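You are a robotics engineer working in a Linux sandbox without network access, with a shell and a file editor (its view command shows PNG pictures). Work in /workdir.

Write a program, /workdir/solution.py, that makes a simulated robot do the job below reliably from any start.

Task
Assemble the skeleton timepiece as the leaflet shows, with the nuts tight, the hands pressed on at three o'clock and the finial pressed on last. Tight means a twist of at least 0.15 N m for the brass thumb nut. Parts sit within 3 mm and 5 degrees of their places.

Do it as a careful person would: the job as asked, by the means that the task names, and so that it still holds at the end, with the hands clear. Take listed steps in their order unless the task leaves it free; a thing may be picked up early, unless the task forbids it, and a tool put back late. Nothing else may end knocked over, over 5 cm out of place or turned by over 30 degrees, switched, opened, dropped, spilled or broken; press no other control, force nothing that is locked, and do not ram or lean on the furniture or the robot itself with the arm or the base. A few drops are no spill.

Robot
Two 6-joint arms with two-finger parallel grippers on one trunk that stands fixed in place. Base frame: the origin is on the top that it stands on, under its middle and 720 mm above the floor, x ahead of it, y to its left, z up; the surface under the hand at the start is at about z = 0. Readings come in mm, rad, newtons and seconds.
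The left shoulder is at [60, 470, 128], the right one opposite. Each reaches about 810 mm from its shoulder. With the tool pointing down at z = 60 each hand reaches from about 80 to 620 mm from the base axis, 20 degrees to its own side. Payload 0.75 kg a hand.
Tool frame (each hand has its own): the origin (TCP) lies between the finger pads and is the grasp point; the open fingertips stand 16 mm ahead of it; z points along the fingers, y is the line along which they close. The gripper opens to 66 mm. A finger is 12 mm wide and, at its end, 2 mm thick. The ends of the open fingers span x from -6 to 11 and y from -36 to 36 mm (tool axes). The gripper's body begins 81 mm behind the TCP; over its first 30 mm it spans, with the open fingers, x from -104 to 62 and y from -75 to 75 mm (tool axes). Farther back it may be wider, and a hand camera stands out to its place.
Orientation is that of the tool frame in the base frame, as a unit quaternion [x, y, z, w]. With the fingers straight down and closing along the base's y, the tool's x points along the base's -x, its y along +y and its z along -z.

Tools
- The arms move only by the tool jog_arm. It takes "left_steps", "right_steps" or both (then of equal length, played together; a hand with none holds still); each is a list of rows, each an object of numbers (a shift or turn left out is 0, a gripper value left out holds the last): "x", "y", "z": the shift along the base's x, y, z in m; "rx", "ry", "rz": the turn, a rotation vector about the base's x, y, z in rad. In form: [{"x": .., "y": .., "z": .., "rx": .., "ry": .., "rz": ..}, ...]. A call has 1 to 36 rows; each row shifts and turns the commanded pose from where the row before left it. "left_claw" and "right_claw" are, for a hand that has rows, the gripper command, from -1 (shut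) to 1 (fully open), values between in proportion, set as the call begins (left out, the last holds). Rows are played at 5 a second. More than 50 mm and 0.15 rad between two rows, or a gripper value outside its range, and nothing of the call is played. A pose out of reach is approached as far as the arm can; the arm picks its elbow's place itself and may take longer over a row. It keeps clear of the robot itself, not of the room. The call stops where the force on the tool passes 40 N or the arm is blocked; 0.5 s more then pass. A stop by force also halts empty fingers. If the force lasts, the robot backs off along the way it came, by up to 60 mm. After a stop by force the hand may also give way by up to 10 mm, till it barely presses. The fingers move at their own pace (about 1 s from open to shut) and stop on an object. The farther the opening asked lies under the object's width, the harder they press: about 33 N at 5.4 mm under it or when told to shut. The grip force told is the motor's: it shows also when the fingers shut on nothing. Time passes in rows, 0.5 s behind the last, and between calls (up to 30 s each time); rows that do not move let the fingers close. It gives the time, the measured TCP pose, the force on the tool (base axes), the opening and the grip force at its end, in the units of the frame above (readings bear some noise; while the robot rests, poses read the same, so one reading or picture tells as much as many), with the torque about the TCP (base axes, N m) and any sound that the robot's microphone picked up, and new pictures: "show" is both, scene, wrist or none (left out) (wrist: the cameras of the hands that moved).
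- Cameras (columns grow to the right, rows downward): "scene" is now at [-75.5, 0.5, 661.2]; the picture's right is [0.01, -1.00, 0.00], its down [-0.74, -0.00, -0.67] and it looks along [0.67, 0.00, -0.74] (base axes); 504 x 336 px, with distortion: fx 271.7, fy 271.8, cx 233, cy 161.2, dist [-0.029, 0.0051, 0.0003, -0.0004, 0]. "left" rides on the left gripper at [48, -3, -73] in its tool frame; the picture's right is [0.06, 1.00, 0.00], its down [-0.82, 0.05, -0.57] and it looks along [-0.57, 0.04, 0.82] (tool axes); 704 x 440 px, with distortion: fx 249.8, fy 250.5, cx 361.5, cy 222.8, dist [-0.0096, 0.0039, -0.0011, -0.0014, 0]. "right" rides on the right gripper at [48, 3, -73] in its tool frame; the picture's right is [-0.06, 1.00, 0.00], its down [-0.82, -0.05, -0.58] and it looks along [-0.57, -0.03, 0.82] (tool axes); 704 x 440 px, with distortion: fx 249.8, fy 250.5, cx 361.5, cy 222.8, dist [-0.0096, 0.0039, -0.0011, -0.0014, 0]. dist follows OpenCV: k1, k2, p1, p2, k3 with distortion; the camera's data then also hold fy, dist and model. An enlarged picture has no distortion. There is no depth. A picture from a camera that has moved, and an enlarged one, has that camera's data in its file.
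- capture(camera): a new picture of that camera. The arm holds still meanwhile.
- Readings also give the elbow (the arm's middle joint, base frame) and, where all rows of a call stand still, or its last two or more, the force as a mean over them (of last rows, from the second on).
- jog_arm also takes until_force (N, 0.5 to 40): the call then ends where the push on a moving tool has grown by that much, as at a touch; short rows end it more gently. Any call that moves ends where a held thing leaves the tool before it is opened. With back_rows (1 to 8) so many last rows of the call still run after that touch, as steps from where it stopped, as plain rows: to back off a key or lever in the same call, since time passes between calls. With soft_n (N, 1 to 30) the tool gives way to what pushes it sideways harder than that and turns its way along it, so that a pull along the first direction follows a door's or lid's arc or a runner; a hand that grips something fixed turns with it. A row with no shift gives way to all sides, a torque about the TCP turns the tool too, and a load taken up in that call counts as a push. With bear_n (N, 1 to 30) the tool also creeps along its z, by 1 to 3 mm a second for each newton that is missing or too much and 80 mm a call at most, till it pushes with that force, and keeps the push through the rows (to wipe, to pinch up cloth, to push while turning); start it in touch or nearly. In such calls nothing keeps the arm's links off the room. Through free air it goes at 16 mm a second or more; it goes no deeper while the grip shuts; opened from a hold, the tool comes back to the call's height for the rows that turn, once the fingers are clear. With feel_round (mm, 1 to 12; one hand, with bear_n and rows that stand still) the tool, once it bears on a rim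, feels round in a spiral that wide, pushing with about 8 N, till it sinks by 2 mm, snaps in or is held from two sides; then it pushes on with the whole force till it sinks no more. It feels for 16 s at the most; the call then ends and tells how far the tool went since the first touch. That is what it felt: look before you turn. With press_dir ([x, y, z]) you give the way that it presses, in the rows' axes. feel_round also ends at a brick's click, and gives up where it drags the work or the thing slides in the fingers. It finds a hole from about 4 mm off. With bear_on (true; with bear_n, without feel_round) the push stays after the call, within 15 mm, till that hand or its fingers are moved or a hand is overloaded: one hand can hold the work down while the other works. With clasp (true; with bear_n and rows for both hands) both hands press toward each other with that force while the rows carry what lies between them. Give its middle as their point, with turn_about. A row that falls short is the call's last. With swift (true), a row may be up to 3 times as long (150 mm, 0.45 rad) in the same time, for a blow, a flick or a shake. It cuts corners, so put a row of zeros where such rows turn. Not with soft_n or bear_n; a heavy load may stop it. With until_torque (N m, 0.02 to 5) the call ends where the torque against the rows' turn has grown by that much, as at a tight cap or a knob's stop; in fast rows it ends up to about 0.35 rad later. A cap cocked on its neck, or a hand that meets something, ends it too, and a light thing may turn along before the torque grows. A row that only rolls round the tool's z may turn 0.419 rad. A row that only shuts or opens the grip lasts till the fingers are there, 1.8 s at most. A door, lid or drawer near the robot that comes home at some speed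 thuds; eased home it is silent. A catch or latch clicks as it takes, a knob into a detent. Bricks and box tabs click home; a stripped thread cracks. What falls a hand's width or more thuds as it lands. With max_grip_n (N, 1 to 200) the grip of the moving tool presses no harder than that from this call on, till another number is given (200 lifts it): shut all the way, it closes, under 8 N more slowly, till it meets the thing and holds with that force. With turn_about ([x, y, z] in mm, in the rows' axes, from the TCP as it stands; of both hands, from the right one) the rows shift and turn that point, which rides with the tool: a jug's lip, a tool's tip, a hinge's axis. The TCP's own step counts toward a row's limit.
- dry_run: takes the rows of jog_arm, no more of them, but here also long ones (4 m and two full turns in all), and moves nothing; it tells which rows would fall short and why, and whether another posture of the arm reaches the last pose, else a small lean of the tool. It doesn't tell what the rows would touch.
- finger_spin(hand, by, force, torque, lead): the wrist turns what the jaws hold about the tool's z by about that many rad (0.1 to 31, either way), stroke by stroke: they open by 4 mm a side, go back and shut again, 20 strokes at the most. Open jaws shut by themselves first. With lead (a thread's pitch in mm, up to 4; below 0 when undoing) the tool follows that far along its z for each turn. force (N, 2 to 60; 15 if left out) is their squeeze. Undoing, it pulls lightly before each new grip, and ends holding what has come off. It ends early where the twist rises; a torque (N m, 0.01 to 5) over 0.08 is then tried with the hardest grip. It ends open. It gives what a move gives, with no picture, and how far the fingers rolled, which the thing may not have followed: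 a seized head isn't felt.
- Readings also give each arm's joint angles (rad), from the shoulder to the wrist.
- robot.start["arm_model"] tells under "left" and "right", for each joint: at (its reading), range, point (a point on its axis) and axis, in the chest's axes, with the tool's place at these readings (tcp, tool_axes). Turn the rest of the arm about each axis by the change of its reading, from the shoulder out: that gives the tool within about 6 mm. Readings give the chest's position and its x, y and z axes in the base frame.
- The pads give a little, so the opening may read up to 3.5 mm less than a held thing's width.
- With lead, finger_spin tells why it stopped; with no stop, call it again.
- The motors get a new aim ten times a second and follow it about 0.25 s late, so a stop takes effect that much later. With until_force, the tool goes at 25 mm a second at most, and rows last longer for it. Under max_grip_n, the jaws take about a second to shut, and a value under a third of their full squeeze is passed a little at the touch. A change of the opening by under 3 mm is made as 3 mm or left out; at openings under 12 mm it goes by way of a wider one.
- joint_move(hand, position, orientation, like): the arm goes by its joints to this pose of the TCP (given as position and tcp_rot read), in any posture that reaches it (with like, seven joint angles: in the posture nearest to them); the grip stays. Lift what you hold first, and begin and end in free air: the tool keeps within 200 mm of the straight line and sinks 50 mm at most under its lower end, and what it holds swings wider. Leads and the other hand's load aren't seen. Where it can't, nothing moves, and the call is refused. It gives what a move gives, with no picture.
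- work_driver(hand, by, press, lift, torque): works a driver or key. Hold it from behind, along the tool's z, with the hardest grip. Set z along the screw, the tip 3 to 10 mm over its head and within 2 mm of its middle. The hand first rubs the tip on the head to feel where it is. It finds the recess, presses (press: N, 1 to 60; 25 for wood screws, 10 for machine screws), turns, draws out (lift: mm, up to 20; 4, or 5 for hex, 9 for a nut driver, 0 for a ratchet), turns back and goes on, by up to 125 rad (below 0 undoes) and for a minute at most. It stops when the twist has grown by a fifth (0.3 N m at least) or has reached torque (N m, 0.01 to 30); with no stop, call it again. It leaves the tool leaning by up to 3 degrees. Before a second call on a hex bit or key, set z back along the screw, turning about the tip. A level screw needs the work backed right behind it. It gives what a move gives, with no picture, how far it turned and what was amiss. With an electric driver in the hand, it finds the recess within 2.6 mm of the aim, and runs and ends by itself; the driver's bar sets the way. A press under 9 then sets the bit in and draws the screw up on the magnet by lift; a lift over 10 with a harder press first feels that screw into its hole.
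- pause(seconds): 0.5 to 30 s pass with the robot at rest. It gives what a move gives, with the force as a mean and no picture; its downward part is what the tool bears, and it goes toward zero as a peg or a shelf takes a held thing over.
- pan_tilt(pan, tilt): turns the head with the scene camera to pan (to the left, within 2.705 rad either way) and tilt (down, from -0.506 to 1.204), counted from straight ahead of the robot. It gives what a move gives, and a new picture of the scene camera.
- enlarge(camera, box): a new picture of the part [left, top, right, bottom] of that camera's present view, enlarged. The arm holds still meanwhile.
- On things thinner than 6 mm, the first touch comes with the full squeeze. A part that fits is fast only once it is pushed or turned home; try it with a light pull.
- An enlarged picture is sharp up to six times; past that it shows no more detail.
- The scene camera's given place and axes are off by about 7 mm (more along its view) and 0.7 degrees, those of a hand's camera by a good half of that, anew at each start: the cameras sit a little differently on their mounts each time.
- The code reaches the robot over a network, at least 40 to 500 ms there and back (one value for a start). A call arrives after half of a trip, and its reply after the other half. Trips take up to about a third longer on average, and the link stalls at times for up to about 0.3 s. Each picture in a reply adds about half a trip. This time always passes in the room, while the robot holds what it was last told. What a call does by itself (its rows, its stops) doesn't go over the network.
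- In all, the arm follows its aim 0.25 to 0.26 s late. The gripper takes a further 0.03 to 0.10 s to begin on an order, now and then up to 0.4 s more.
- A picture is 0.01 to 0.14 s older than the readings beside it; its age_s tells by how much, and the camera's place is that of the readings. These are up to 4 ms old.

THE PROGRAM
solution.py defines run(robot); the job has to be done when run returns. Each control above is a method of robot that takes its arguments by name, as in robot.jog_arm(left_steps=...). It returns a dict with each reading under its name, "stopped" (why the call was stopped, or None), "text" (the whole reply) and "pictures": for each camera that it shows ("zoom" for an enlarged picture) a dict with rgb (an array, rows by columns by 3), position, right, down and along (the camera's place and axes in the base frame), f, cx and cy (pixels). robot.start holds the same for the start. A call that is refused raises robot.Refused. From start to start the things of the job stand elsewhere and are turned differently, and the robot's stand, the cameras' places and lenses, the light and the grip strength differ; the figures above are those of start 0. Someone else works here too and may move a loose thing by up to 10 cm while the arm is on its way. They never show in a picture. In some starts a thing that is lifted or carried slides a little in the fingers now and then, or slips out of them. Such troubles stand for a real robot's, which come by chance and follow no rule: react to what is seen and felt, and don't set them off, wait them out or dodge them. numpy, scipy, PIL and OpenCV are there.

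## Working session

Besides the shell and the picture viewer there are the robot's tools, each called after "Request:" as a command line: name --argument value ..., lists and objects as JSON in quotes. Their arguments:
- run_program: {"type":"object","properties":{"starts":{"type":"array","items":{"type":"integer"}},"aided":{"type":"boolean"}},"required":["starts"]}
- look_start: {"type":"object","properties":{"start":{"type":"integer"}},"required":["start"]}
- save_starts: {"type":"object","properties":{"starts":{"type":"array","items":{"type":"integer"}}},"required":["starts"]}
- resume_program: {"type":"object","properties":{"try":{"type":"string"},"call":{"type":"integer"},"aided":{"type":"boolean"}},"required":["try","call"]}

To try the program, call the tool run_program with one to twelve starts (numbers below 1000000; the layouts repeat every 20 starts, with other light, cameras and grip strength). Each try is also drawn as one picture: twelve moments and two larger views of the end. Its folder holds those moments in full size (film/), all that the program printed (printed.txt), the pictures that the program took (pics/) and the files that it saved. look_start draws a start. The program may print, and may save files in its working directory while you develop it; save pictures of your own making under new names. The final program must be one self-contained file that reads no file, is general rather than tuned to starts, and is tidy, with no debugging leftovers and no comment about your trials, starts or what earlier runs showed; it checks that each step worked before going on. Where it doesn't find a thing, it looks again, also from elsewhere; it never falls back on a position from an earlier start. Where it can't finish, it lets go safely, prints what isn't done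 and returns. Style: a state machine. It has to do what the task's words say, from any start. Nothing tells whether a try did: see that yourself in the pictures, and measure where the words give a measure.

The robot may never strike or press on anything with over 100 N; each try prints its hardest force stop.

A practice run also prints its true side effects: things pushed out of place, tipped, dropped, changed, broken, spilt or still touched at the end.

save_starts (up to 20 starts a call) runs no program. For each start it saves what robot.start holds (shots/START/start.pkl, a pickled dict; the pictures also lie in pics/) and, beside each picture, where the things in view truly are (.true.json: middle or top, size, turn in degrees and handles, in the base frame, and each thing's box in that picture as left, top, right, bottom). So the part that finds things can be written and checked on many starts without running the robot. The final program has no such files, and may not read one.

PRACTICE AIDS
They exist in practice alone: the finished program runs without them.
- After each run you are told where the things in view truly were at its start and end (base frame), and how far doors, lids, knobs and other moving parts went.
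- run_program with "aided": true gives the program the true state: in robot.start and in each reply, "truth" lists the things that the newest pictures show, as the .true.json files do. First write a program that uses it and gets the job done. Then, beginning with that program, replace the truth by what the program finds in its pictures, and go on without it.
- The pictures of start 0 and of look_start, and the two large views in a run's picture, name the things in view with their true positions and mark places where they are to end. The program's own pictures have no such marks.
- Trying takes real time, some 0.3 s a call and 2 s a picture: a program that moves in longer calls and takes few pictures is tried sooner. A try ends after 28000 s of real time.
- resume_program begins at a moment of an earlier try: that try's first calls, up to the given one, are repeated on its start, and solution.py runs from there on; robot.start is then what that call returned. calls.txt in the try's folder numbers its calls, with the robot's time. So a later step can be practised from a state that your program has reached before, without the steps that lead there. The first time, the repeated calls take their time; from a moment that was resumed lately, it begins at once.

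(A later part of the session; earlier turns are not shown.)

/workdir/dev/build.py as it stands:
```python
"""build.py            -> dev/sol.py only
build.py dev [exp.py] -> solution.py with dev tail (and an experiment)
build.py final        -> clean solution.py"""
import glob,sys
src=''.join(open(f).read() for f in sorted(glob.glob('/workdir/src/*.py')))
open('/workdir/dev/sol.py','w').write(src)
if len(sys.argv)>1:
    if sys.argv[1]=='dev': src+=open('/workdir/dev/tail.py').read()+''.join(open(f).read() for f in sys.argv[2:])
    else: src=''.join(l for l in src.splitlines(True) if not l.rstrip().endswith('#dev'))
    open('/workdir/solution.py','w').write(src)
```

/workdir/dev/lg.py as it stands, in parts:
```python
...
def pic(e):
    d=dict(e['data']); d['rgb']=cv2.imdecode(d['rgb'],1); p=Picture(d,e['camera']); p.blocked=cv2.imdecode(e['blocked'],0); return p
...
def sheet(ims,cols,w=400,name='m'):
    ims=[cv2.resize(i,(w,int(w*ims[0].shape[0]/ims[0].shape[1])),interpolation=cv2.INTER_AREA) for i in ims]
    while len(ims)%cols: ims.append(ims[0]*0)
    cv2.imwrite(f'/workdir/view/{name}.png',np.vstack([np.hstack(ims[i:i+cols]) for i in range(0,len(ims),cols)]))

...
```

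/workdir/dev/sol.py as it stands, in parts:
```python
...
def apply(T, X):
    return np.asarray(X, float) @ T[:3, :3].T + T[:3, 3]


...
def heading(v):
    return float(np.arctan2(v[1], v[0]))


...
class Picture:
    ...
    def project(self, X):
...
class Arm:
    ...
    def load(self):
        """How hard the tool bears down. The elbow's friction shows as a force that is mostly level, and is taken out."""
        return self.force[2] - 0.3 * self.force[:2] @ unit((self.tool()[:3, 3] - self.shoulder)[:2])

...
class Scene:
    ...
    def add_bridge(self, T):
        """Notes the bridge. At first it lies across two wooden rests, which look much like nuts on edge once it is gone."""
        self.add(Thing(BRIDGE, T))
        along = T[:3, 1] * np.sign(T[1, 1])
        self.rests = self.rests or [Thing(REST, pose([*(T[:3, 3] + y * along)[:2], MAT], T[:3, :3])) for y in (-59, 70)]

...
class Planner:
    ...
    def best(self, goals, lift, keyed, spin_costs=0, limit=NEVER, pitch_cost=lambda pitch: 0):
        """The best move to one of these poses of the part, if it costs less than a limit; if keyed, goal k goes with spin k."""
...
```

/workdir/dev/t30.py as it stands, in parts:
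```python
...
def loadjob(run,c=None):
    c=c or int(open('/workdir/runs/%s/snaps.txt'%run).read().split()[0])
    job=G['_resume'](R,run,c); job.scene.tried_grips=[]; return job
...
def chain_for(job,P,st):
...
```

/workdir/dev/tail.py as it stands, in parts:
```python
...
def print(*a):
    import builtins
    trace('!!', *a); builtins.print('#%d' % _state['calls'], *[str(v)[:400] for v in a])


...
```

```bash
cd /workdir; python dev/build.py dev; cat > /tmp/r1.py <<'EOF'
from t30 import *
for run in sys.argv[1:]:
    res=[]
    for use in (0,1):
        job=loadjob(run); sc=job.scout; S=job.scene; S.rests=[]; out=[]
        B=[p for p in S.parts if p.kind is G['BRIDGE']]
        if use and B:
            S.parts.remove(B[0]); S.add_bridge(B[0].T)
            print(run,'bridge',B[0].T[:3,3].round(),round(np.degrees(heading(B[0].T[:3,1]))),'rests',[r.T[:3,3].round() for r in S.rests])
        for st in G['LEAFLET']:
            P=[p for p in S.parts if p.kind is st.kind and not p.mounted]
            if not P: out.append('MISSING '+st.kind.name); continue
            m,c=chain_for(job,P,st)
            out.append(st.kind.name[:4]+':'+c)
            m.part.T,m.part.mounted=S.plate.T@st.seat,True
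        res.append(out)
    print('  diffs',[(a,b) for a,b in zip(*res) if a!=b], 'bridge', res[1][10],flush=True)
EOF
cd dev; (PYTHONPATH=.:$PYTHONPATH timeout 500 python /tmp/r1.py 050_start162 050_start165 050_start168 050_start171 049_start172 > /tmp/r1a.txt 2>&1 &) ; PYTHONPATH=.:$PYTHONPATH timeout 500 python /tmp/r1.py 049_start161 049_start164 049_start170 049_start177 049_start178 2>&1 | tail -20; sleep 5; tail -20 /tmp/r1a.txt
```

```text
049_start161 bridge [286.  -1.  19.] 90 rests [array([286., -60.,  10.]), array([285.,  69.,  10.])]
  diffs [('bras:r0/2{8s}(t0>0>0)>l0/2', 'bras:r0/1{8s}(t0>0>0)>l0/2')] bridge brid:l10/4
049_start164 bridge [280. -52.  21.] 90 rests [array([ 281., -111.,   10.]), array([280.,  18.,  10.])]
  diffs [('bras:l-50/8(t90>0>0)>r-10/1', 'bras:l-50/8{6s}(t90>0>0)>r-10/1')] bridge brid:r0/3
049_start170 bridge [287.  -2.  23.] 91 rests [array([288., -61.,  10.]), array([286.,  68.,  10.])]
  diffs [('pall:l0/3(t0>0>0)>r0/2', 'pall:l0/2{8s}(t0>0>0)>r0/3'), ('bras:l-40/6{8s}(t90>0>0)>r-10/1', 'bras:l-40/6{10s}(t90>0>0)>r-10/1'), ('bras:r0/2{7s}(t0>0>0)>l0/2', 'bras:r0/2{8s}(t0>0>0)>l0/2'), ('bras:r-130/9(t180>90>90)>r50/7{7s}(t90>0>0)>r10/2', 'bras:r140/9(t180>90>90)>l90/6{10s}(t90>45>0)>r10/2'), ('hour:r10/5{20s}(t0>0>0)>l0/8', 'hour:r10/5{23s}(t0>0>0)>l0/11')] bridge brid:l10/3
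050_start162 bridge [292.   2.  21.] 91 rests [array([293., -57.,  10.]), array([291.,  72.,  10.])]
  diffs [('minu:r0/4{18s}(t0>0>0)>l-10/8', 'minu:r0/4{17s}(t0>0>0)>l-10/8')] bridge brid:l10/4
050_start165 bridge [281.  -1.  22.] 90 rests [array([281., -60.,  10.]), array([280.,  69.,  10.])]
  diffs [('pall:l0/3{6s}(t0>0>0)>r0/2', 'pall:l0/3(t0>0>0)>r0/2'), ('bras:r0/2{8s}(t0>0>0)>l0/2', 'bras:r0/2{10s}(t0>0>0)>l0/2'), ('minu:r0/4{19s}(t0>0>0)>l0/7', 'minu:r0/4{24s}(t0>0>0)>l0/7')] bridge brid:l10/3
050_start168 bridge [283.   0.  21.] 89 rests [array([282., -59.,  10.]), array([283.,  70.,  10.])]
  diffs [('cloc:r10/3{8s}(t7>0>0)>l10/2', 'cloc:r10/3{7s}(t7>0>0)>l10/3'), ('hour:r0/5{22s}(t0>0>0)>l-10/10', 'hour:r10/5{25s}(t0>0>0)>l0/9')] bridge brid:l10/3
```

```bash
cd /workdir; cat src/k_handle.py
```

```text
# ----------------------------------------------------------- handling a part

SEATED = 2.2


def surroundings(T, kind, margin):
    """Points round a part, for an enlarged picture to take in."""
    return (apply(T, kind.corners)[:, None] + margin * np.vstack([np.eye(3), -np.eye(3)])).reshape(-1, 3)


class Handling:
    """One arm carrying out one planned move of a part."""

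    def __init__(self, scout, move):
        self.scout, self.scene = scout, scout.scene
        self.arm, self.part, self.kind, self.hold, self.goal = move.arm, move.part, move.part.kind, move.hold, move.goal
        self.part.T = self.part.T @ move.flip
        self.grip = self.planned_grip = move.grip
        self.final = move.final
        self.genuine = self.holding = self.on_post = self.engaged = self.covered = self.tight = self.arm.snapped = False
        self.origin, self.plate, self.clearance = None, self.scene.plate, 0

    def aloft(self, T, height=CARRY_HEIGHT):
        """A pose of the tool, raised till neither it nor the part could meet anything."""
        lowest = min(apply(T @ inv(self.grip), self.kind.corners)[:, 2].min(), apply(T, TIP)[2])
        return raised(T, max(height - lowest, 0))

    # Taking up

    def find_part(self, reach):
        """Finds the lying part anew, from where the hand is."""
        part = self.part
        picture = self.arm.picture(surroundings(part.T, self.kind, reach + 4))
        flat = abs(part.T[2, 2]) > 0.999
        screens = self.scene.screens(part.middle, 60, part)
        fit = refine(picture, self.kind, part.T, screens, reach, 0.01 if flat else 0.06, reach / 2, 0.7)
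        fit = turn_pointed(picture, self.kind, fit, screens)
        trace('find', fit.support, fit.T[:3, 3], fit.T[:3, 3] - part.T[:3, 3], np.degrees(angle(fit.T[:3, 2], EZ))); mark((self.kind, fit.T))  #dev
        if fit.support < 0.45 * self.kind.plainness:
            return False
        if self.kind is HOUR and not self.on_post and which_hand(picture, fit.T, screens) is MINUTE:
            return False
        part.T = turn_dial(picture, self.kind, fit.T, self.covered)
        return True

    def backed(self, T, lift):
        """A pose of the tool, so many mm higher. From a tipped wheel it backs out along the fingers, to clear the disc."""
        return T @ pose(EZ * lift / min(T[2, 2], -0.45)) if self.kind.sprawling and abs(self.part.T[2, 2]) < 0.94 else raised(T, lift)

    def approach(self, grip=None):
        """Brings the open fingers over the part, finding it anew on the way; tells whether the grip still suits it."""
        arm, part = self.arm, self.part
        self.grip = self.planned_grip if grip is None else grip
        tip = apply(part.T @ self.grip, TIP)[2]
        self.clearance = lift = apply(part.T, self.kind.corners)[:, 2].max() + 8 - tip
        self.scout.travel(arm, self.aloft(self.backed(part.T @ self.grip, lift)), self.hold.opening)
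        for higher, reach in (max(80 - tip, 40) - lift, 14), (0, 4):
            arm.glide(raised(self.backed(part.T @ self.grip, lift), higher))
            pointing = part.T[:3, 0]
            if not self.find_part(reach):
                raise Mishap("it is not where it was")
            if self.kind.keyed and not self.on_post and angle(part.T[:3, 0], pointing) > rad(17):
                return False
        self.genuine = True
        return True

    def close_in(self):
        for lift, tolerance in (self.clearance - 3, 1.5), (2, 1.5), (0, 1.1):
            self.home_in(lift, tolerance)

    def home_in(self, lift, tolerance):
        """Steers the pads to so many mm above their place on the part."""
        arm, T = self.arm, self.backed(self.part.T @ self.grip, lift)
        high = 0
        for gain in (1, 0.7, 0.6, 0.6, 0):
            miss = apply(arm.tool(), PAD) - apply(T, PAD)
            aside, high = np.hypot(*miss[:2]), (high + 1) * (miss[2] > 3)
            trace('  reach', lift, gain, miss, arm.load()) if gain < 0.65 else 0  #dev
            if aside < tolerance and abs(miss[2]) < max(tolerance, 1.1 + lift / 2):
                return
            if high and arm.load() > 10 or high > 2 and gain == 0 and lift < 3:
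                raise Mishap("the fingers were stopped on their way down")
            if 0 < gain < 1 and aside < tolerance + 0.5 and abs(miss[2]) > 2:
                arm.sink(0.75 * miss[2], PAD)
            elif gain:
                arm.steer(T, PAD, 0.4 + lift / 6, gain)
        if aside > 5:
            raise Mishap("the fingers could not be brought round it")

    def shut(self, max_grip_n=200):
        arm = self.arm
        held = inv(arm.tool()) @ self.part.T
        arm.set_fingers(0, max_grip_n=max_grip_n)
        trace('shut', arm.opening, self.hold.width, (inv(self.part.T @ self.grip) @ arm.tool())[:3, 3], arm.force)  #dev
        if not self.hold.least < arm.opening < self.hold.width + 2.5:
            self.genuine = False
            raise Mishap("the fingers did not close on the part")
        self.grip = inv(pose(-EY * apply(held @ self.grip, PAD)[1]) @ held)
        self.holding = True

    def lift(self):
        arm, self.origin = self.arm, (self.part.T, self.arm.tool())
        arm.follow(arm.line(arm.tool(), raised(arm.tool(), 30), 12) + arm.line(raised(arm.tool(), 30), self.aloft(arm.tool())))
        self.look_at_held()
        self.check_grip()

    def look_at_held(self):
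        self.see_held(self.arm.picture(surroundings(self.arm.tool() @ inv(self.grip), self.kind, 10)))

    def see_held(self, picture, screens=()):
        """Finds how the part sits in the fingers. Unless it is plainly as it was, it is sought more widely."""
        tool = self.arm.tool()
        T, pad = tool @ inv(self.grip), apply(tool, PAD)
        axis, closing, away = T[:3, 2], tool[:3, 1], unit(pad - picture.eye)
        axes, rolls, fits = square_up(np.c_[cross(closing, axis), closing, axis]), self.kind in POINTED, []
        for spread in (1, 3):
            prior = stiffness([0.03, 0.05 * spread, 0.04 * spread ** rolls], [1.5 * spread, 1, 1.5 * spread], axes)
            steps = np.arange(-spread, spread + 1)
            guesses = [moved(T, np.r_[0.06 * i * closing + 0.09 * k * axis, 1.8 * j * away], pad)
                       for i, j, k in product(steps, steps, steps if rolls else [0]) if abs(i) + abs(j) + abs(k) <= 2 * spread]
            fit = seek_edges(picture, self.kind.solids, guesses, apply(self.grip, PAD), prior, 2 * spread, screens, 2 * spread, T)
            fits.append((fit.support - 0.04 * spread, fit))
            if fit.support > 0.72 * self.kind.plainness:
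                break
        fit = max(fits, key=lambda item: item[0])[1]
        change = inv(tool) @ fit.T @ inv(T) @ tool  #dev
        trace('held', fit.support, 'pad', apply(change, PAD) - PAD, 'turn', np.degrees(rotvec(change)), 'opening', self.arm.opening) if fit.support < 0.7 or np.abs(apply(change, PAD) - PAD).max() > 0.5 or np.abs(rotvec(change)).max() > 0.02 else 0; mark((self.kind, fit.T))  #dev
        if fit.support < 0.44 * self.kind.plainness or self.arm.opening < self.hold.least:
            raise Mishap("the part is not seen in the fingers")
        self.part.T = turn_dial(picture, self.kind, fit.T, self.covered)
        self.grip = inv(self.part.T) @ tool

    def awkwardness(self, goal):
        """How much harder it is to put the part at a goal as it is held now than as it was meant to be held."""
        poses = goal @ np.array([self.grip, self.planned_grip])
        now, planned = pose_costs(self.arm, self.scene, poses, self.hold.width, 15, self.part)
        return now - planned

    def check_grip(self):
        now, planned = self.grip, self.planned_grip
        turned = np.linalg.norm(rotvec(now @ inv(planned))) if self.kind.keyed else angle(now[2, :3], planned[2, :3])
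        slid = turned > rad(8) or np.linalg.norm(apply(now, PAD) - apply(planned, PAD)) > 5
        trace('slid', np.degrees(angle(now[2, :3], planned[2, :3])), apply(now, PAD) - apply(planned, PAD), self.awkwardness(self.goal)) if slid else 0  #dev
        if slid and self.awkwardness(self.goal) > 20:
            raise Mishap("the part has slid too far in the fingers")

    # Putting on a post

    def over(self, step, gap):
        """The tool's pose that holds the part's mouth so far above the post's tip."""
        return pose(self.bias) @ self.goal @ pose(EZ * (step.travel + gap)) @ self.grip

    def see_plate(self, picture):
        before = self.plate.T
        if not self.plate.update(picture, [(self.kind.solids, self.part.T)]):
            raise Mishap("the plate is not where it was")
        self.goal = self.plate.T @ inv(before) @ self.goal

    def sight(self, step, span=50):
        """Sees plate and part in one picture, and notes where the part's mouth is from the post's tip."""
        arm = self.arm
        self.part.T = arm.tool() @ inv(self.grip)
        posts = apply(self.plate.T, [step.tip, self.plate.tip])
        picture = arm.picture(np.vstack([posts[0] + ring(span, -25, 8), posts[1] + ring(20, 0, 8),
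                                         apply(self.part.T, np.vstack([step.mouth + ring(30, 15, 8), self.kind.corners]))]))
        self.see_held(picture, [(self.plate.shape, self.plate.T)])
        self.see_plate(picture)
        self.measure(step)
        trace('offset', self.offset, 'tilt', np.degrees(rotvec(inv(self.goal) @ self.part.T)), arm.force)  #dev

    def measure(self, step):
        self.offset = apply(inv(self.plate.T), apply(self.part.T, step.mouth) - self.bias) - step.tip

    def astray(self, aside=np.zeros(3)):
        """How far the mouth is out of line with the post, or with a place beside it."""
        return np.hypot(*(self.offset - aside @ self.plate.T[:3, :3])[:2])

    def in_line(self):
        """Whether a part that has gone down may be on its post. A nut is let go at once, so it has to be surer."""
        return self.astray() < 3.7 and self.offset[2] > -8.2 if self.kind is NUT else self.astray() < 5.5

    def check_line(self):
        if not self.in_line():
            self.engaged = False
            raise Mishap("the part has gone down beside its post")

    def track(self, step):
        """Begins to follow the plate, from where the scene has it."""
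        self.goal = self.scene.plate.T @ inv(self.plate.T) @ self.goal
        self.plate, self.bias = Tracker(self.arm, self.scene.assembly(), self.scene.plate.T, step.tip), np.zeros(3)

    def align(self, step):
        arm = self.arm
        self.track(step)
        self.scout.travel(arm, self.aloft(self.over(step, 25)))
        arm.glide(self.over(step, 22))
        self.sight(step, 200)
        arm.glide(self.over(step, 7), 8)
        self.sight(step)

    def hover(self, step, mouths, aside):
        """Brings the mouth into line with the post, a little above it. A part that is on another post is not lifted."""
        lowest = -np.inf if self.engaged else 1.5
        for tolerance, gain in zip((0.5, 0.6, 0.7, 0.8, 1, 1.2, 1.5), (1, 0.7, 0.6, 0.6, 0.6, 0.6, 0.6)):
            if not lowest < self.offset[2] < 11:
                self.arm.sink(self.offset[2] - 6, PAD)
            elif self.astray(aside) > max(tolerance + 0.3 * self.engaged, np.linalg.norm(aside) / 3.5):
                self.arm.steer(pose(aside) @ self.over(step, np.clip(self.offset[2], lowest + 2.5, 8)), mouths, 2.5, gain)
            else:
                return
            self.sight(step)
        if self.astray(aside) > 5:
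            raise Mishap("the part could not be brought into line")

    def tap(self, step, mouths, aside):
        self.check_grip()
        self.hover(step, mouths, aside)
        self.arm.sink(self.offset[2] + max(9, step.bite + 5), PAD)
        self.sight(step)

    def back_off(self, step, trust):
        """Lifts the part off the post's tip. Where it was stopped tells how deep in the picture the tip truly is."""
        ray = apply(self.plate.T, step.tip) - self.arm.camera()[:3, 3]
        if abs(self.offset[2]) < 4.5:
            self.bias = self.bias + trust * self.offset[2] * ray / ray[2]
        trace('blocked; bias', self.bias)  #dev
        self.arm.sink(-17, PAD, True)
        self.sight(step)

    def engage(self, step, mouths):
        """Taps the part onto the tip of a post. One that goes on only a little way first feels how high the tip is."""
        if step.bite < 3:
            self.tap(step, mouths, 4.3 * self.arm.tool()[:3, 1] * [1, 1, 0])
            if abs(self.offset[2]) > 4.5:
                raise Mishap("the post's tip was not felt where it is seen")
            self.back_off(step, 1)
        for aside in np.vstack([np.zeros((3, 3)), ring(1.3, 0, 4)]):
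            self.tap(step, mouths, aside)
            if self.offset[2] > -step.bite:
                trace('stir')  #dev
                self.arm.rub(0.9)
                self.sight(step)
            if self.offset[2] < -step.bite and self.in_line():
                return
            self.back_off(step, 0.7 * (step.bite > 3))
        raise Mishap("the part did not go on its post")

    def slide_down(self, step, gap):
        arm = self.arm
        arm.follow(arm.line(arm.tool(arm.due), self.over(step, gap), 6), touching=True)
        self.sight(step)

    def insert(self, step):
        """Gets the part onto its post. The bridge goes onto the tall pin first, and down it till it is just over the studs."""
        self.on_post = True
        self.engage(step, [apply(inv(self.grip), step.mouth)])
        if self.kind is BRIDGE:
            self.slide_down(BRIDGE_END, 6)
            if angle(self.part.T[:3, 2], EZ) > rad(6):
                raise Mishap("the bridge hangs on the tall pin")
        self.engaged = True

    def meet_studs(self):
        """Lines the bridge up with the studs, and works it over their tips."""
        arm = self.arm
        self.measure(BRIDGE_END)
        for radius in (0, 1, 1.5, 2, 1.5, 2.5):
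            if self.offset[2] < -BRIDGE_END.bite:
                return
            if radius:
                arm.relax()
            self.hover(BRIDGE_END, apply(inv(self.grip), [BRIDGE_MIDDLE.mouth, BRIDGE_END.mouth]), np.zeros(3))
            arm.sink(max(self.offset[2], 0) + 9, PAD)
            if radius:
                arm.wiggle(radius, radius / 110)
            self.sight(BRIDGE_END)

    def gap(self):
        """How far the held part, or the higher end of the bridge, is above its seat."""
        ends = np.outer([-1, 1], BRIDGE_END.mouth) * (self.kind is BRIDGE)
        return apply(inv(pose(self.bias) @ self.goal) @ self.part.T, ends)[:, 2].max()

    def work_down(self, step, gap, slack):
        """Rubs a part that hangs on its post, as on the step at the foot of a thread, till it drops; tells whether it has."""
        for size in (1.3, 1.7, 1, 2, 1.5):
            if self.gap() < step.travel + gap + slack:
                break
            trace('hang', self.gap(), 'rub')  #dev
            self.arm.rub(size)
            self.slide_down(step, gap)
            self.check_line()
        return self.gap() < step.travel + gap + slack

    def seat(self, step):
        """Slides the part down to its seat."""
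        if self.kind is BRIDGE:
            self.meet_studs()
        elif self.kind in (STEM, PILLAR) and self.offset[2] > -13:
            self.slide_down(step, -19)
            if not self.work_down(step, -19, 6):
                raise Mishap("the part hangs on its stud")
        elif self.kind.keyed and self.gap() > 9:
            self.slide_down(step, 8 - step.travel)
            self.point(step)
        self.slide_down(step, (1.5 if step.fixing == "PRESS" else 0.5) - step.travel)
        self.check_line()
        self.point(step)
        if self.gap() > 3:
            self.arm.sink(3, PAD, True)
            self.sight(step)
        self.work_down(step, -step.travel, 3)

    def misturn(self, step):
        """How far the held part is turned on its post and, if it is to be pressed on, cocked; zero where that is slight."""
        pressed, keyed = step.fixing == "PRESS", self.kind.keyed and self.kind is not BRIDGE
        error = rotvec(self.arm.tool() @ inv(self.grip) @ inv(self.goal)) * [pressed, pressed, keyed]
        return error * (np.abs(error) > rad([4.5, 4.5, 1.2]))

    def point(self, step):
        """Turns the held part on its post till it is straight. A clock hand is looked at closely for that."""
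        arm = self.arm
        for _ in range(4):
            if self.kind in HANDS:
                self.grip = turn(-EZ * rotvec(inv(self.part.T) @ self.see_seated(step).T)[2]) @ self.grip
            if arm.snapped or not self.misturn(step).any():
                return
            T = moved(arm.tool(arm.due), np.r_[-0.85 * self.misturn(step), 0, 0, 0], apply(self.goal, step.mouth))
            arm.follow([arm.joints(arm.reachable(T))] * 2, touching=True)
            if arm.snapped:
                return
            self.sight(step)

    def bear_down(self, step, point):
        """Presses harder each time, till the part snaps home, the fingers slide or the arm can do no more.

        The finial cocks easily, so it is worked round under the load. A clock hand is set straight.
        """
        arm = self.arm
        top, give = apply(arm.tool(), point)[2], 4 if self.kind is FINIAL and self.holding else 6
        with suppress(Mishap):
            for _ in range(14):
                if not arm.snapped:
                    arm.push(5 if arm.load() < 2 else 3, point)
                sunk = top - apply(arm.tool(), point)[2]
                trace('  push', _, 'sunk', sunk, 'load', arm.load(), arm.force, _tr(_NAMES[self.kind.name]))  #dev
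                if arm.snapped or sunk > give or arm.load() > 27:
                    return
                if self.kind is FINIAL and arm.load() > 6:
                    arm.stir()
                    trace('  stirred', 'sunk', top - apply(arm.tool(), point)[2], 'load', arm.load(), arm.force, _tr(_NAMES[self.kind.name]))  #dev
                elif self.holding and (sunk > 4 or self.misturn(step).any()):
                    self.sight(step)
                    self.point(step)

    def press(self, step):
        self.seat(step)
        self.bear_down(step, apply(inv(self.grip), step.mouth))

    def tamp(self, step):
        """Presses on top of the free part with the fingertips, which straddle the pin if that stands out."""
        arm = self.arm
        self.withdraw()
        leans = rad([0, 10, 20, 30])
        grips = np.array([pose(EZ * (self.kind.height + 3), tool_axes(0, lean)) @ pose(-TIP - EX * min(20 * lean, 4)) for lean in leans])
        grips = (SPINS[:, None] @ grips).reshape(-1, 4, 4)
        costs = pose_costs(arm, self.scene, self.goal @ grips, self.hold.opening, 40, self.part) + 20 * np.tile(leans, len(SPINS))
        costs += 4 * np.linalg.norm(grips[:, :3, 0] - self.planned_grip[:3, 0], axis=1)
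        self.approach(grips[costs.argmin()])
        self.close_in()
        corner = apply(inv(self.grip), EZ * (self.kind.height + 3))
        arm.set_fingers(0 if self.kind is FINIAL else 4.8)
        arm.sink(apply(inv(self.part.T) @ arm.tool(), corner)[2] - self.kind.height + 1, corner)
        trace('tamp', np.degrees(angle(self.grip[:3, 2], -EZ)), apply(inv(self.part.T) @ arm.tool(), corner), _tr(_NAMES[self.kind.name]))  #dev
        self.bear_down(step, corner)
        arm.relax()
        arm.sink(-8, corner)
        arm.set_fingers(self.hold.opening)

    def let_go(self):
        arm = self.arm
        with suppress(Mishap):
            arm.relax()
        arm.set_fingers(self.hold.release, max_grip_n=200)
        self.holding = False
        arm.glide(self.backed(arm.tool(), 25), 12)

    def see_seated(self, step):
        """Finds how high the part sits on its post and which way it points; gives its fit."""
        picture = self.arm.picture(surroundings(self.goal, self.kind, 25))
        self.part.T = self.part.T if self.holding else self.goal
        self.see_plate(picture)
        post, keyed = apply(self.plate.T, step.tip), self.kind in POINTED
        guesses = [moved(self.goal, np.r_[EZ * yaw, EZ * height], post)
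                   for height in np.arange(-2, 21 if self.kind is BRIDGE else 15, 2) for yaw in np.arange(-3 * keyed, 3 * keyed + 1) * 0.09]
        prior, screens = stiffness([0.02, 0.02, 0.1], [1, 1, 3]), [(self.plate.shape, self.plate.T)]
        fit = seek_edges(picture, self.kind.solids, guesses, self.kind.centre, prior, 1.5, screens, 4)
        if keyed:
            guesses = [fit.T @ turn(EZ * yaw) for yaw in np.arange(-10, 11) * 0.035]
            fit = max((fit_edges([picture], self.kind.solids, T, self.kind.centre, prior, (3, 2, 2), screens) for T in guesses),
                      key=lambda fit: fit.support - 0.5 * paleness(picture, self.kind, fit.T, screens))
            fit = turn_pointed(picture, self.kind, fit, screens)
        fit.T = turn_dial(picture, self.kind, fit.T, self.covered)
        trace('check', fit.support, (inv(self.goal) @ fit.T)[:3, 3], np.degrees(rotvec(inv(self.goal) @ fit.T)), _tr(_NAMES.get(self.kind.name, self.kind.name), self.goal[:3, 3])); mark((self.kind, fit.T))  #dev
        return fit

    def inspect(self, step, near):
        """How far the free part is above its seat, and how far it points aside.

        It is seen from where the hand is, if that is near, else from the side.
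        """
        looks = []
        for bearing in [None] * (near and self.kind is not BRIDGE) + [0, 0.7 * self.arm.sign]:
            if bearing is not None:
                self.withdraw()
                self.scout.view(self.arm, apply(self.goal, self.kind.centre), 215, bearing, rad(30), rad(20))
            fit = self.see_seated(step)
            error, support = inv(self.goal) @ fit.T, fit.support / self.kind.plainness
            gap, askew = error[2, 3], abs(rotvec(error)[2]) * self.kind.keyed
            doubtful = gap > SEATED or askew > rad(4)
            looks.append((support - 0.15 * doubtful, fit.T, gap, askew))
            if support > 0.5 and (not doubtful or bearing is not None):
                break
        merit, self.part.T, gap, askew = max(looks, key=lambda look: look[0])
        if merit < 0.33:
            self.on_post = False
            raise Mishap("the part is not seen on its post")
        return gap, askew

    def take_again(self, step):
        """Takes hold of the part on its post. One that points aside may need another grip."""
        self.withdraw()
        if self.kind in POINTED:
            move = Planner(self.arm, self.scene, self.part, self.part.T).to_seat(step)
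            if move.cost < NEVER:
                self.hold, self.planned_grip = move.hold, move.grip
        self.approach()
        self.close_in()
        self.shut()
        self.sight(step)

    def try_pull(self, step):
        """Tries a held part that seems to be home with a light pull, as its snap may have gone unheard."""
        arm = self.arm
        if self.gap() < 1:
            height = apply(arm.tool(), PAD)[2]
            arm.sink(-7, PAD)
            self.tight = apply(arm.tool(), PAD)[2] < height + 2.5
            trace('pull', apply(arm.tool(), PAD)[2] - height, arm.force)  #dev
            self.sight(step)

    def plate_has_strayed(self):
        posts = [[*post, STUD_TOP] for post in STUDS]
        return np.linalg.norm(apply(self.plate.T, posts) - apply(self.scene.plate.T, posts), axis=1).max() > 6

    # Putting on the bench

    def lay_down(self):
        arm = self.arm
        self.scout.travel(arm, self.aloft(self.goal @ self.grip))
        arm.glide(raised(self.goal @ self.grip, 25))
        with suppress(Mishap):
            self.look_at_held()
        arm.steer(raised(self.goal @ self.grip, 8), PAD)
        with suppress(Mishap):
            arm.steer(raised(self.goal @ self.grip, -2), PAD)
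        self.part.T = self.goal
        self.let_go()

    def put_back(self):
        """Sets the part down where it was taken: as it lay or, if it has slid too far for that, with the hand as it was."""
        self.withdraw()
        if self.arm.opening < self.hold.least:
            raise Mishap("the part has left the fingers")
        self.on_post = False
        with suppress(Mishap):
            self.look_at_held()
        self.goal, tool = self.origin
        if self.awkwardness(self.goal) > 20:
            ground, lowest = (apply(T, self.kind.corners)[:, 2].min() for T in (self.goal, tool @ inv(self.grip)))
            self.goal = raised(tool @ inv(self.grip), max(ground - lowest, 0))
        self.lay_down()

    def withdraw(self):
        """Lifts the hand straight up, clear of everything."""
        arm = self.arm
        for height in (CARRY_HEIGHT, CARRY_HEIGHT - 15, CARRY_HEIGHT - 30):
            T = self.aloft(arm.tool(), height) if self.holding else raised(arm.tool(), max(height - apply(arm.tool(), TIP)[2], 0))
            if arm.leeway(T) > 0:
                break
        arm.glide(T)
```

```bash
cd /workdir; cat /tmp/r1a.txt | tail -4; cat dev/lg.py dev/v2.py; cat dev/tail.py | head -80; ls /tmp/*.py | tail -30
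```

```text
050_start165 bridge [281.  -1.  22.] 90 rests [array([281., -60.,  10.]), array([280.,  69.,  10.])]
  diffs [('pall:l0/3{6s}(t0>0>0)>r0/2', 'pall:l0/3(t0>0>0)>r0/2'), ('bras:r0/2{8s}(t0>0>0)>l0/2', 'bras:r0/2{10s}(t0>0>0)>l0/2'), ('minu:r0/4{19s}(t0>0>0)>l0/7', 'minu:r0/4{24s}(t0>0>0)>l0/7')] bridge brid:l10/3
050_start168 bridge [283.   0.  21.] 89 rests [array([282., -59.,  10.]), array([283.,  70.,  10.])]
  diffs [('cloc:r10/3{8s}(t7>0>0)>l10/2', 'cloc:r10/3{7s}(t7>0>0)>l10/3'), ('hour:r0/5{22s}(t0>0>0)>l-10/10', 'hour:r10/5{25s}(t0>0>0)>l0/9')] bridge brid:l10/3
import sys; sys.path.insert(0,'/workdir/dev')
import os; os.environ["OPENBLAS_NUM_THREADS"]="1"
from sol import *
import pickle,time,glob
np.set_printoptions(suppress=True,linewidth=170,precision=2)
def load(run):
    L=[]
    for n in sorted(glob.glob(f'/workdir/runs/{run}/log*.pkl')):
        f=open(n,'rb')
        while f.peek(1): L+=pickle.load(f)
    return L
def calls(run): return pickle.load(open(f'/workdir/runs/{run}/calls.pkl','rb'))
def pic(e):
    d=dict(e['data']); d['rgb']=cv2.imdecode(d['rgb'],1); p=Picture(d,e['camera']); p.blocked=cv2.imdecode(e['blocked'],0); return p
def draw(p,items=(),screens=(),text=''):
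    im=p.rgb[:,:,::-1].copy()
    for k,(solids,T) in enumerate(items):
        for u in Outline(p,solids,T,screens).uv: cv2.circle(im,tuple(np.round(u*4).astype(int)),4,[(255,0,255),(0,255,0),(0,0,255)][k%3],-1,cv2.LINE_AA,2)
    cv2.putText(im,text,(3,22),0,.8,(0,255,255),2); return im
def sheet(ims,cols,w=400,name='m'):
    ims=[cv2.resize(i,(w,int(w*ims[0].shape[0]/ims[0].shape[1])),interpolation=cv2.INTER_AREA) for i in ims]
    while len(ims)%cols: ims.append(ims[0]*0)
    cv2.imwrite(f'/workdir/view/{name}.png',np.vstack([np.hstack(ims[i:i+cols]) for i in range(0,len(ims),cols)]))

def plate_true(s):
    s%=20
    return pose([368 if s==18 else 418,-50 if s in(4,11) else 50 if s in(12,15) else 0,36])
"""v2.py RUN first last [cols width]: logged pictures between two call numbers, with their marks"""
from lg import *
B={k.name:k for k in KINDS+[BRIDGE,PLATE]}
L=load(sys.argv[1]); a,b=int(sys.argv[2]),int(sys.argv[3]); ims=[]
for e in L:
    if a<=e['call']<=b:
        M=e.get('marks',[]); p=pic(e); im=p.rgb[:,:,::-1].copy()
        if max(im.shape)<900: im=cv2.resize(im,None,fx=1,fy=1)
        for k,(n,T) in enumerate(M):
            for u in Outline(p,B[n].solids,T,[(B[m].solids,U) for m,U in M if m!=n]).uv: cv2.circle(im,tuple(np.round(u*4).astype(int)),4,[(255,0,255),(0,255,0),(0,0,255)][k%3],-1,cv2.LINE_AA,2)
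        cv2.putText(im,'%d %s'%(e['call'],e['tag']),(3,22),0,.8,(0,255,255),2); ims.append(im)
cols=int(sys.argv[4]) if len(sys.argv)>4 else 3
sheet(ims,cols,int(sys.argv[5]) if len(sys.argv)>5 else 1900//cols)


# ======================================================= DEV TAIL (not part of the final program)
import pickle as _pk, sys as _sys, time as _time, traceback as _tb
np.set_printoptions(suppress=True, linewidth=170, precision=2)
_LOG, _CALLS = [], []
STOP, FRAGILE, _MINUTES = map(int, open('/workdir/dev/stop.txt').read().split())
_NAMES = {'hour hand': 'short hour pointer', 'minute hand': 'long minute pointer', 'finial': 'brass finial'}
Job._defaults = dict(faults=[], plate_in_doubt=False, done=0, mishaps=0, searches=0, regrips=0, relays=0)
_state = dict(calls=0, truth=None, t=0, wall=_time.time())


class _Spy:
    def __init__(self, robot):
        self._r = robot; self.start = robot.start; self.Refused = robot.Refused

    def __getattr__(self, name):
        f = getattr(self._r, name)

        def call(**kw):
            if _time.time() - _state['wall'] > 60 * _MINUTES: raise TimeoutError('dev time limit')
            r = f(**kw); _state['calls'] += 1; _state['t'] = r.get('t', _state['t'])
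            if r.get('truth'): _state['truth'] = r['truth']
            if r.get('stopped'): trace('!! stopped', name, r['stopped'][:150])
            _state['last'] = r
            if name not in ('enlarge', 'capture'): _CALLS.append((_state['calls'], name, {k: v for k, v in kw.items() if 'steps' not in k}, r.get('text', '')))
            odd = [l for l in r.get('text', '').splitlines() if any(w in l.lower() for w in ('sound', 'click', 'snap', 'thud', 'crack', 'heard'))]
            if odd: trace('sound', odd, {k: v for k, v in r.items() if 'sound' in k or 'heard' in k})
            return r
        return call


_picture = Arm.picture


def trace(*a):
    line = ' '.join(map(str, ['#%d' % _state['calls']] + ['%.2f' % v if isinstance(v, float) else np.round(v, 1) if isinstance(v, np.ndarray) else v for v in a]))
    open('trace.txt', 'a').write(' '.join(line.split()).replace('[ ', '[') + '\n')


def print(*a):
    import builtins
    trace('!!', *a); builtins.print('#%d' % _state['calls'], *[str(v)[:400] for v in a])


def _tr(name, near=None):
    T = [t for t in _state['truth'] or [] if t['name'] == name and (near is None or np.hypot(*(np.array(t['centre']) - near)[:2]) < 25)]
    return [(t['centre'], t['yaw'], t['tilt']) for t in T]


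def mark(*items):
    """Notes shapes to draw on the newest logged picture."""
    _LOG[-1].setdefault('marks', []).extend((k.name, T.copy()) for k, T in items)


def _flush():
    import os
    k = _state.setdefault('file', 0)
    with open('log%02d.pkl' % k, 'ab') as f: _pk.dump(_LOG, f)
    if os.path.getsize('log%02d.pkl' % k) > 30e6: _state['file'] += 1
    _LOG.clear()


def _logged(self, X=None, masked=True):
    p = _picture(self, X, masked); d = dict(list(_state['last']['pictures'].values())[0])
    d['rgb'] = cv2.imencode('.jpg', d['rgb'], [cv2.IMWRITE_JPEG_QUALITY, 97, cv2.IMWRITE_JPEG_SAMPLING_FACTOR, cv2.IMWRITE_JPEG_SAMPLING_FACTOR_444])[1]; _flush()
    _LOG.append(dict(tag=_sys._getframe(1).f_code.co_name, call=_state['calls'], side=self.side, data=d, camera=p.camera, wide=X is None, q=self.q.copy(), aim=self.aim.copy(),
                     tool=self.tool(), opening=self.opening, mat=self.mat, mount=self.mount, errors=self.errors.copy(), blocked=cv2.imencode('.png', p.blocked)[1], truth=_state['last'].get('truth'), X=X))
    return p


Arm.picture = _logged
_run = run
_BYNAME = {k.name: k for k in KINDS + [BRIDGE, PLATE]}


def _dump(o):
    """Plain-data copy of the job (classes by name), so that it pickles whatever the module is called."""
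    memo = {}
    def go(o):
/tmp/a.py
/tmp/b1.py
/tmp/b2.py
/tmp/c2.py
/tmp/dy.py
/tmp/e1.py
/tmp/e2.py
/tmp/e3.py
/tmp/e4.py
/tmp/e5.py
/tmp/e6.py
/tmp/fall.py
/tmp/fin.py
/tmp/final_try.py
/tmp/h1.py
/tmp/h2.py
/tmp/id.py
/tmp/nuts.py
/tmp/pil.py
/tmp/pp.py
/tmp/pp2.py
/tmp/r1.py
/tmp/rest.py
/tmp/rp.py
/tmp/sol_043.py
/tmp/t.py
/tmp/top.py
```

```bash
cd /workdir; cat /tmp/rest.py | head -30; cat > /tmp/r2.py <<'EOF'
from t30 import *
ims=[]
for run in sys.argv[1:]:
    job=loadjob(run); S=job.scene; S.rests=[]
    B=[p for p in S.parts if p.kind is G['BRIDGE']][0]; S.parts.remove(B); S.add_bridge(B.T)
    L=load(run); best=None
    for e in L:
        if e['tag'] in('sweep',):
            p=pic(e); uv=p.project(B.T[:3,3]); d=np.linalg.norm(uv-p.size/2)
            if e['wide'] and (best is None or d<best[0]): best=(d,p)
    p=best[1]; uv=p.project(B.T[:3,3]).astype(int)
    im=cv2.resize(p.rgb[:,:,::-1],None,fx=3,fy=3,interpolation=cv2.INTER_CUBIC)
    for r in S.rests:
        cv2.polylines(im,[cv2.convexHull((p.project(apply(r.T,r.kind.corners))*3+1).astype(np.int32))],True,(255,0,255),1)
    im=cv2.getRectSubPix(im,(640,300),(float(uv[0]*3),float(uv[1]*3)))
    cv2.putText(im,run,(3,22),0,.7,(0,255,255),2); ims.append(im)
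sheet(ims,3,600,'rests')
EOF
cd dev; PYTHONPATH=.:$PYTHONPATH timeout 500 python /tmp/r2.py 049_start161 049_start164 049_start170 049_start172 049_start173 049_start176 049_start177 049_start178 050_start175 050_start171 050_start179 050_start162
```

```text
from t30 import *
for run in ('050_start171','049_start170'):
    job=loadjob(run); B=[p for p in job.scene.parts if p.kind.name=='bridge bar'][0].T
    print(run,'bridge',B[:3,3],np.degrees(heading(B[:3,0])))
    L=load(run); n=0
    for e in L:
        if e['tag']=='close_look' and e['call']>960:
            p=pic(e); c=p.on_level(p.size/2.,20)[0]
            rel=apply(inv(B),c)
            if abs(rel[0])<30 and 45<abs(rel[1])<85 and n<7:
                n+=1; best=[]
                for hl,hw in ((20,5),(18,5),(20,4)):
                    S=[Slab(BRASS,0,10,rectangle(hl,hw),0)] if 0 else [Slab(BRASS,0,10,rectangle(hl,hw))]
                    T=B@pose([0,65*np.sign(rel[1]),-10]); T[2,3]=10
                    f=seek_edges(p,S,[T],EZ*5,stiffness([.005,.005,.05],[4,4,1]),12)
                    best.append((round(f.support,2),np.round(apply(inv(B),f.T[:3,3]),1)))
                print(e['call'],best)
L=load('050_start171'); job=loadjob('050_start171',950); S=job.scene
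for e in L:
    if e['tag'] in('close_look','sweep_plate') and e['call']>950:
        p=pic(e); c=np.array([416.4,-131.6,42.5])
        if p.shows(p.project(c[None]))[0]:
            scr=[(t.kind.solids,t.T) for t in S.parts if t.mounted]
            T=pose(c)@turn(EX*np.pi)@pose(-NUT.centre)
            f=refine(p,NUT,T,scr,8,0.01); print(e['call'],e['tag'],round(f.support,2),f.count,np.round(f.pivot,1))
```

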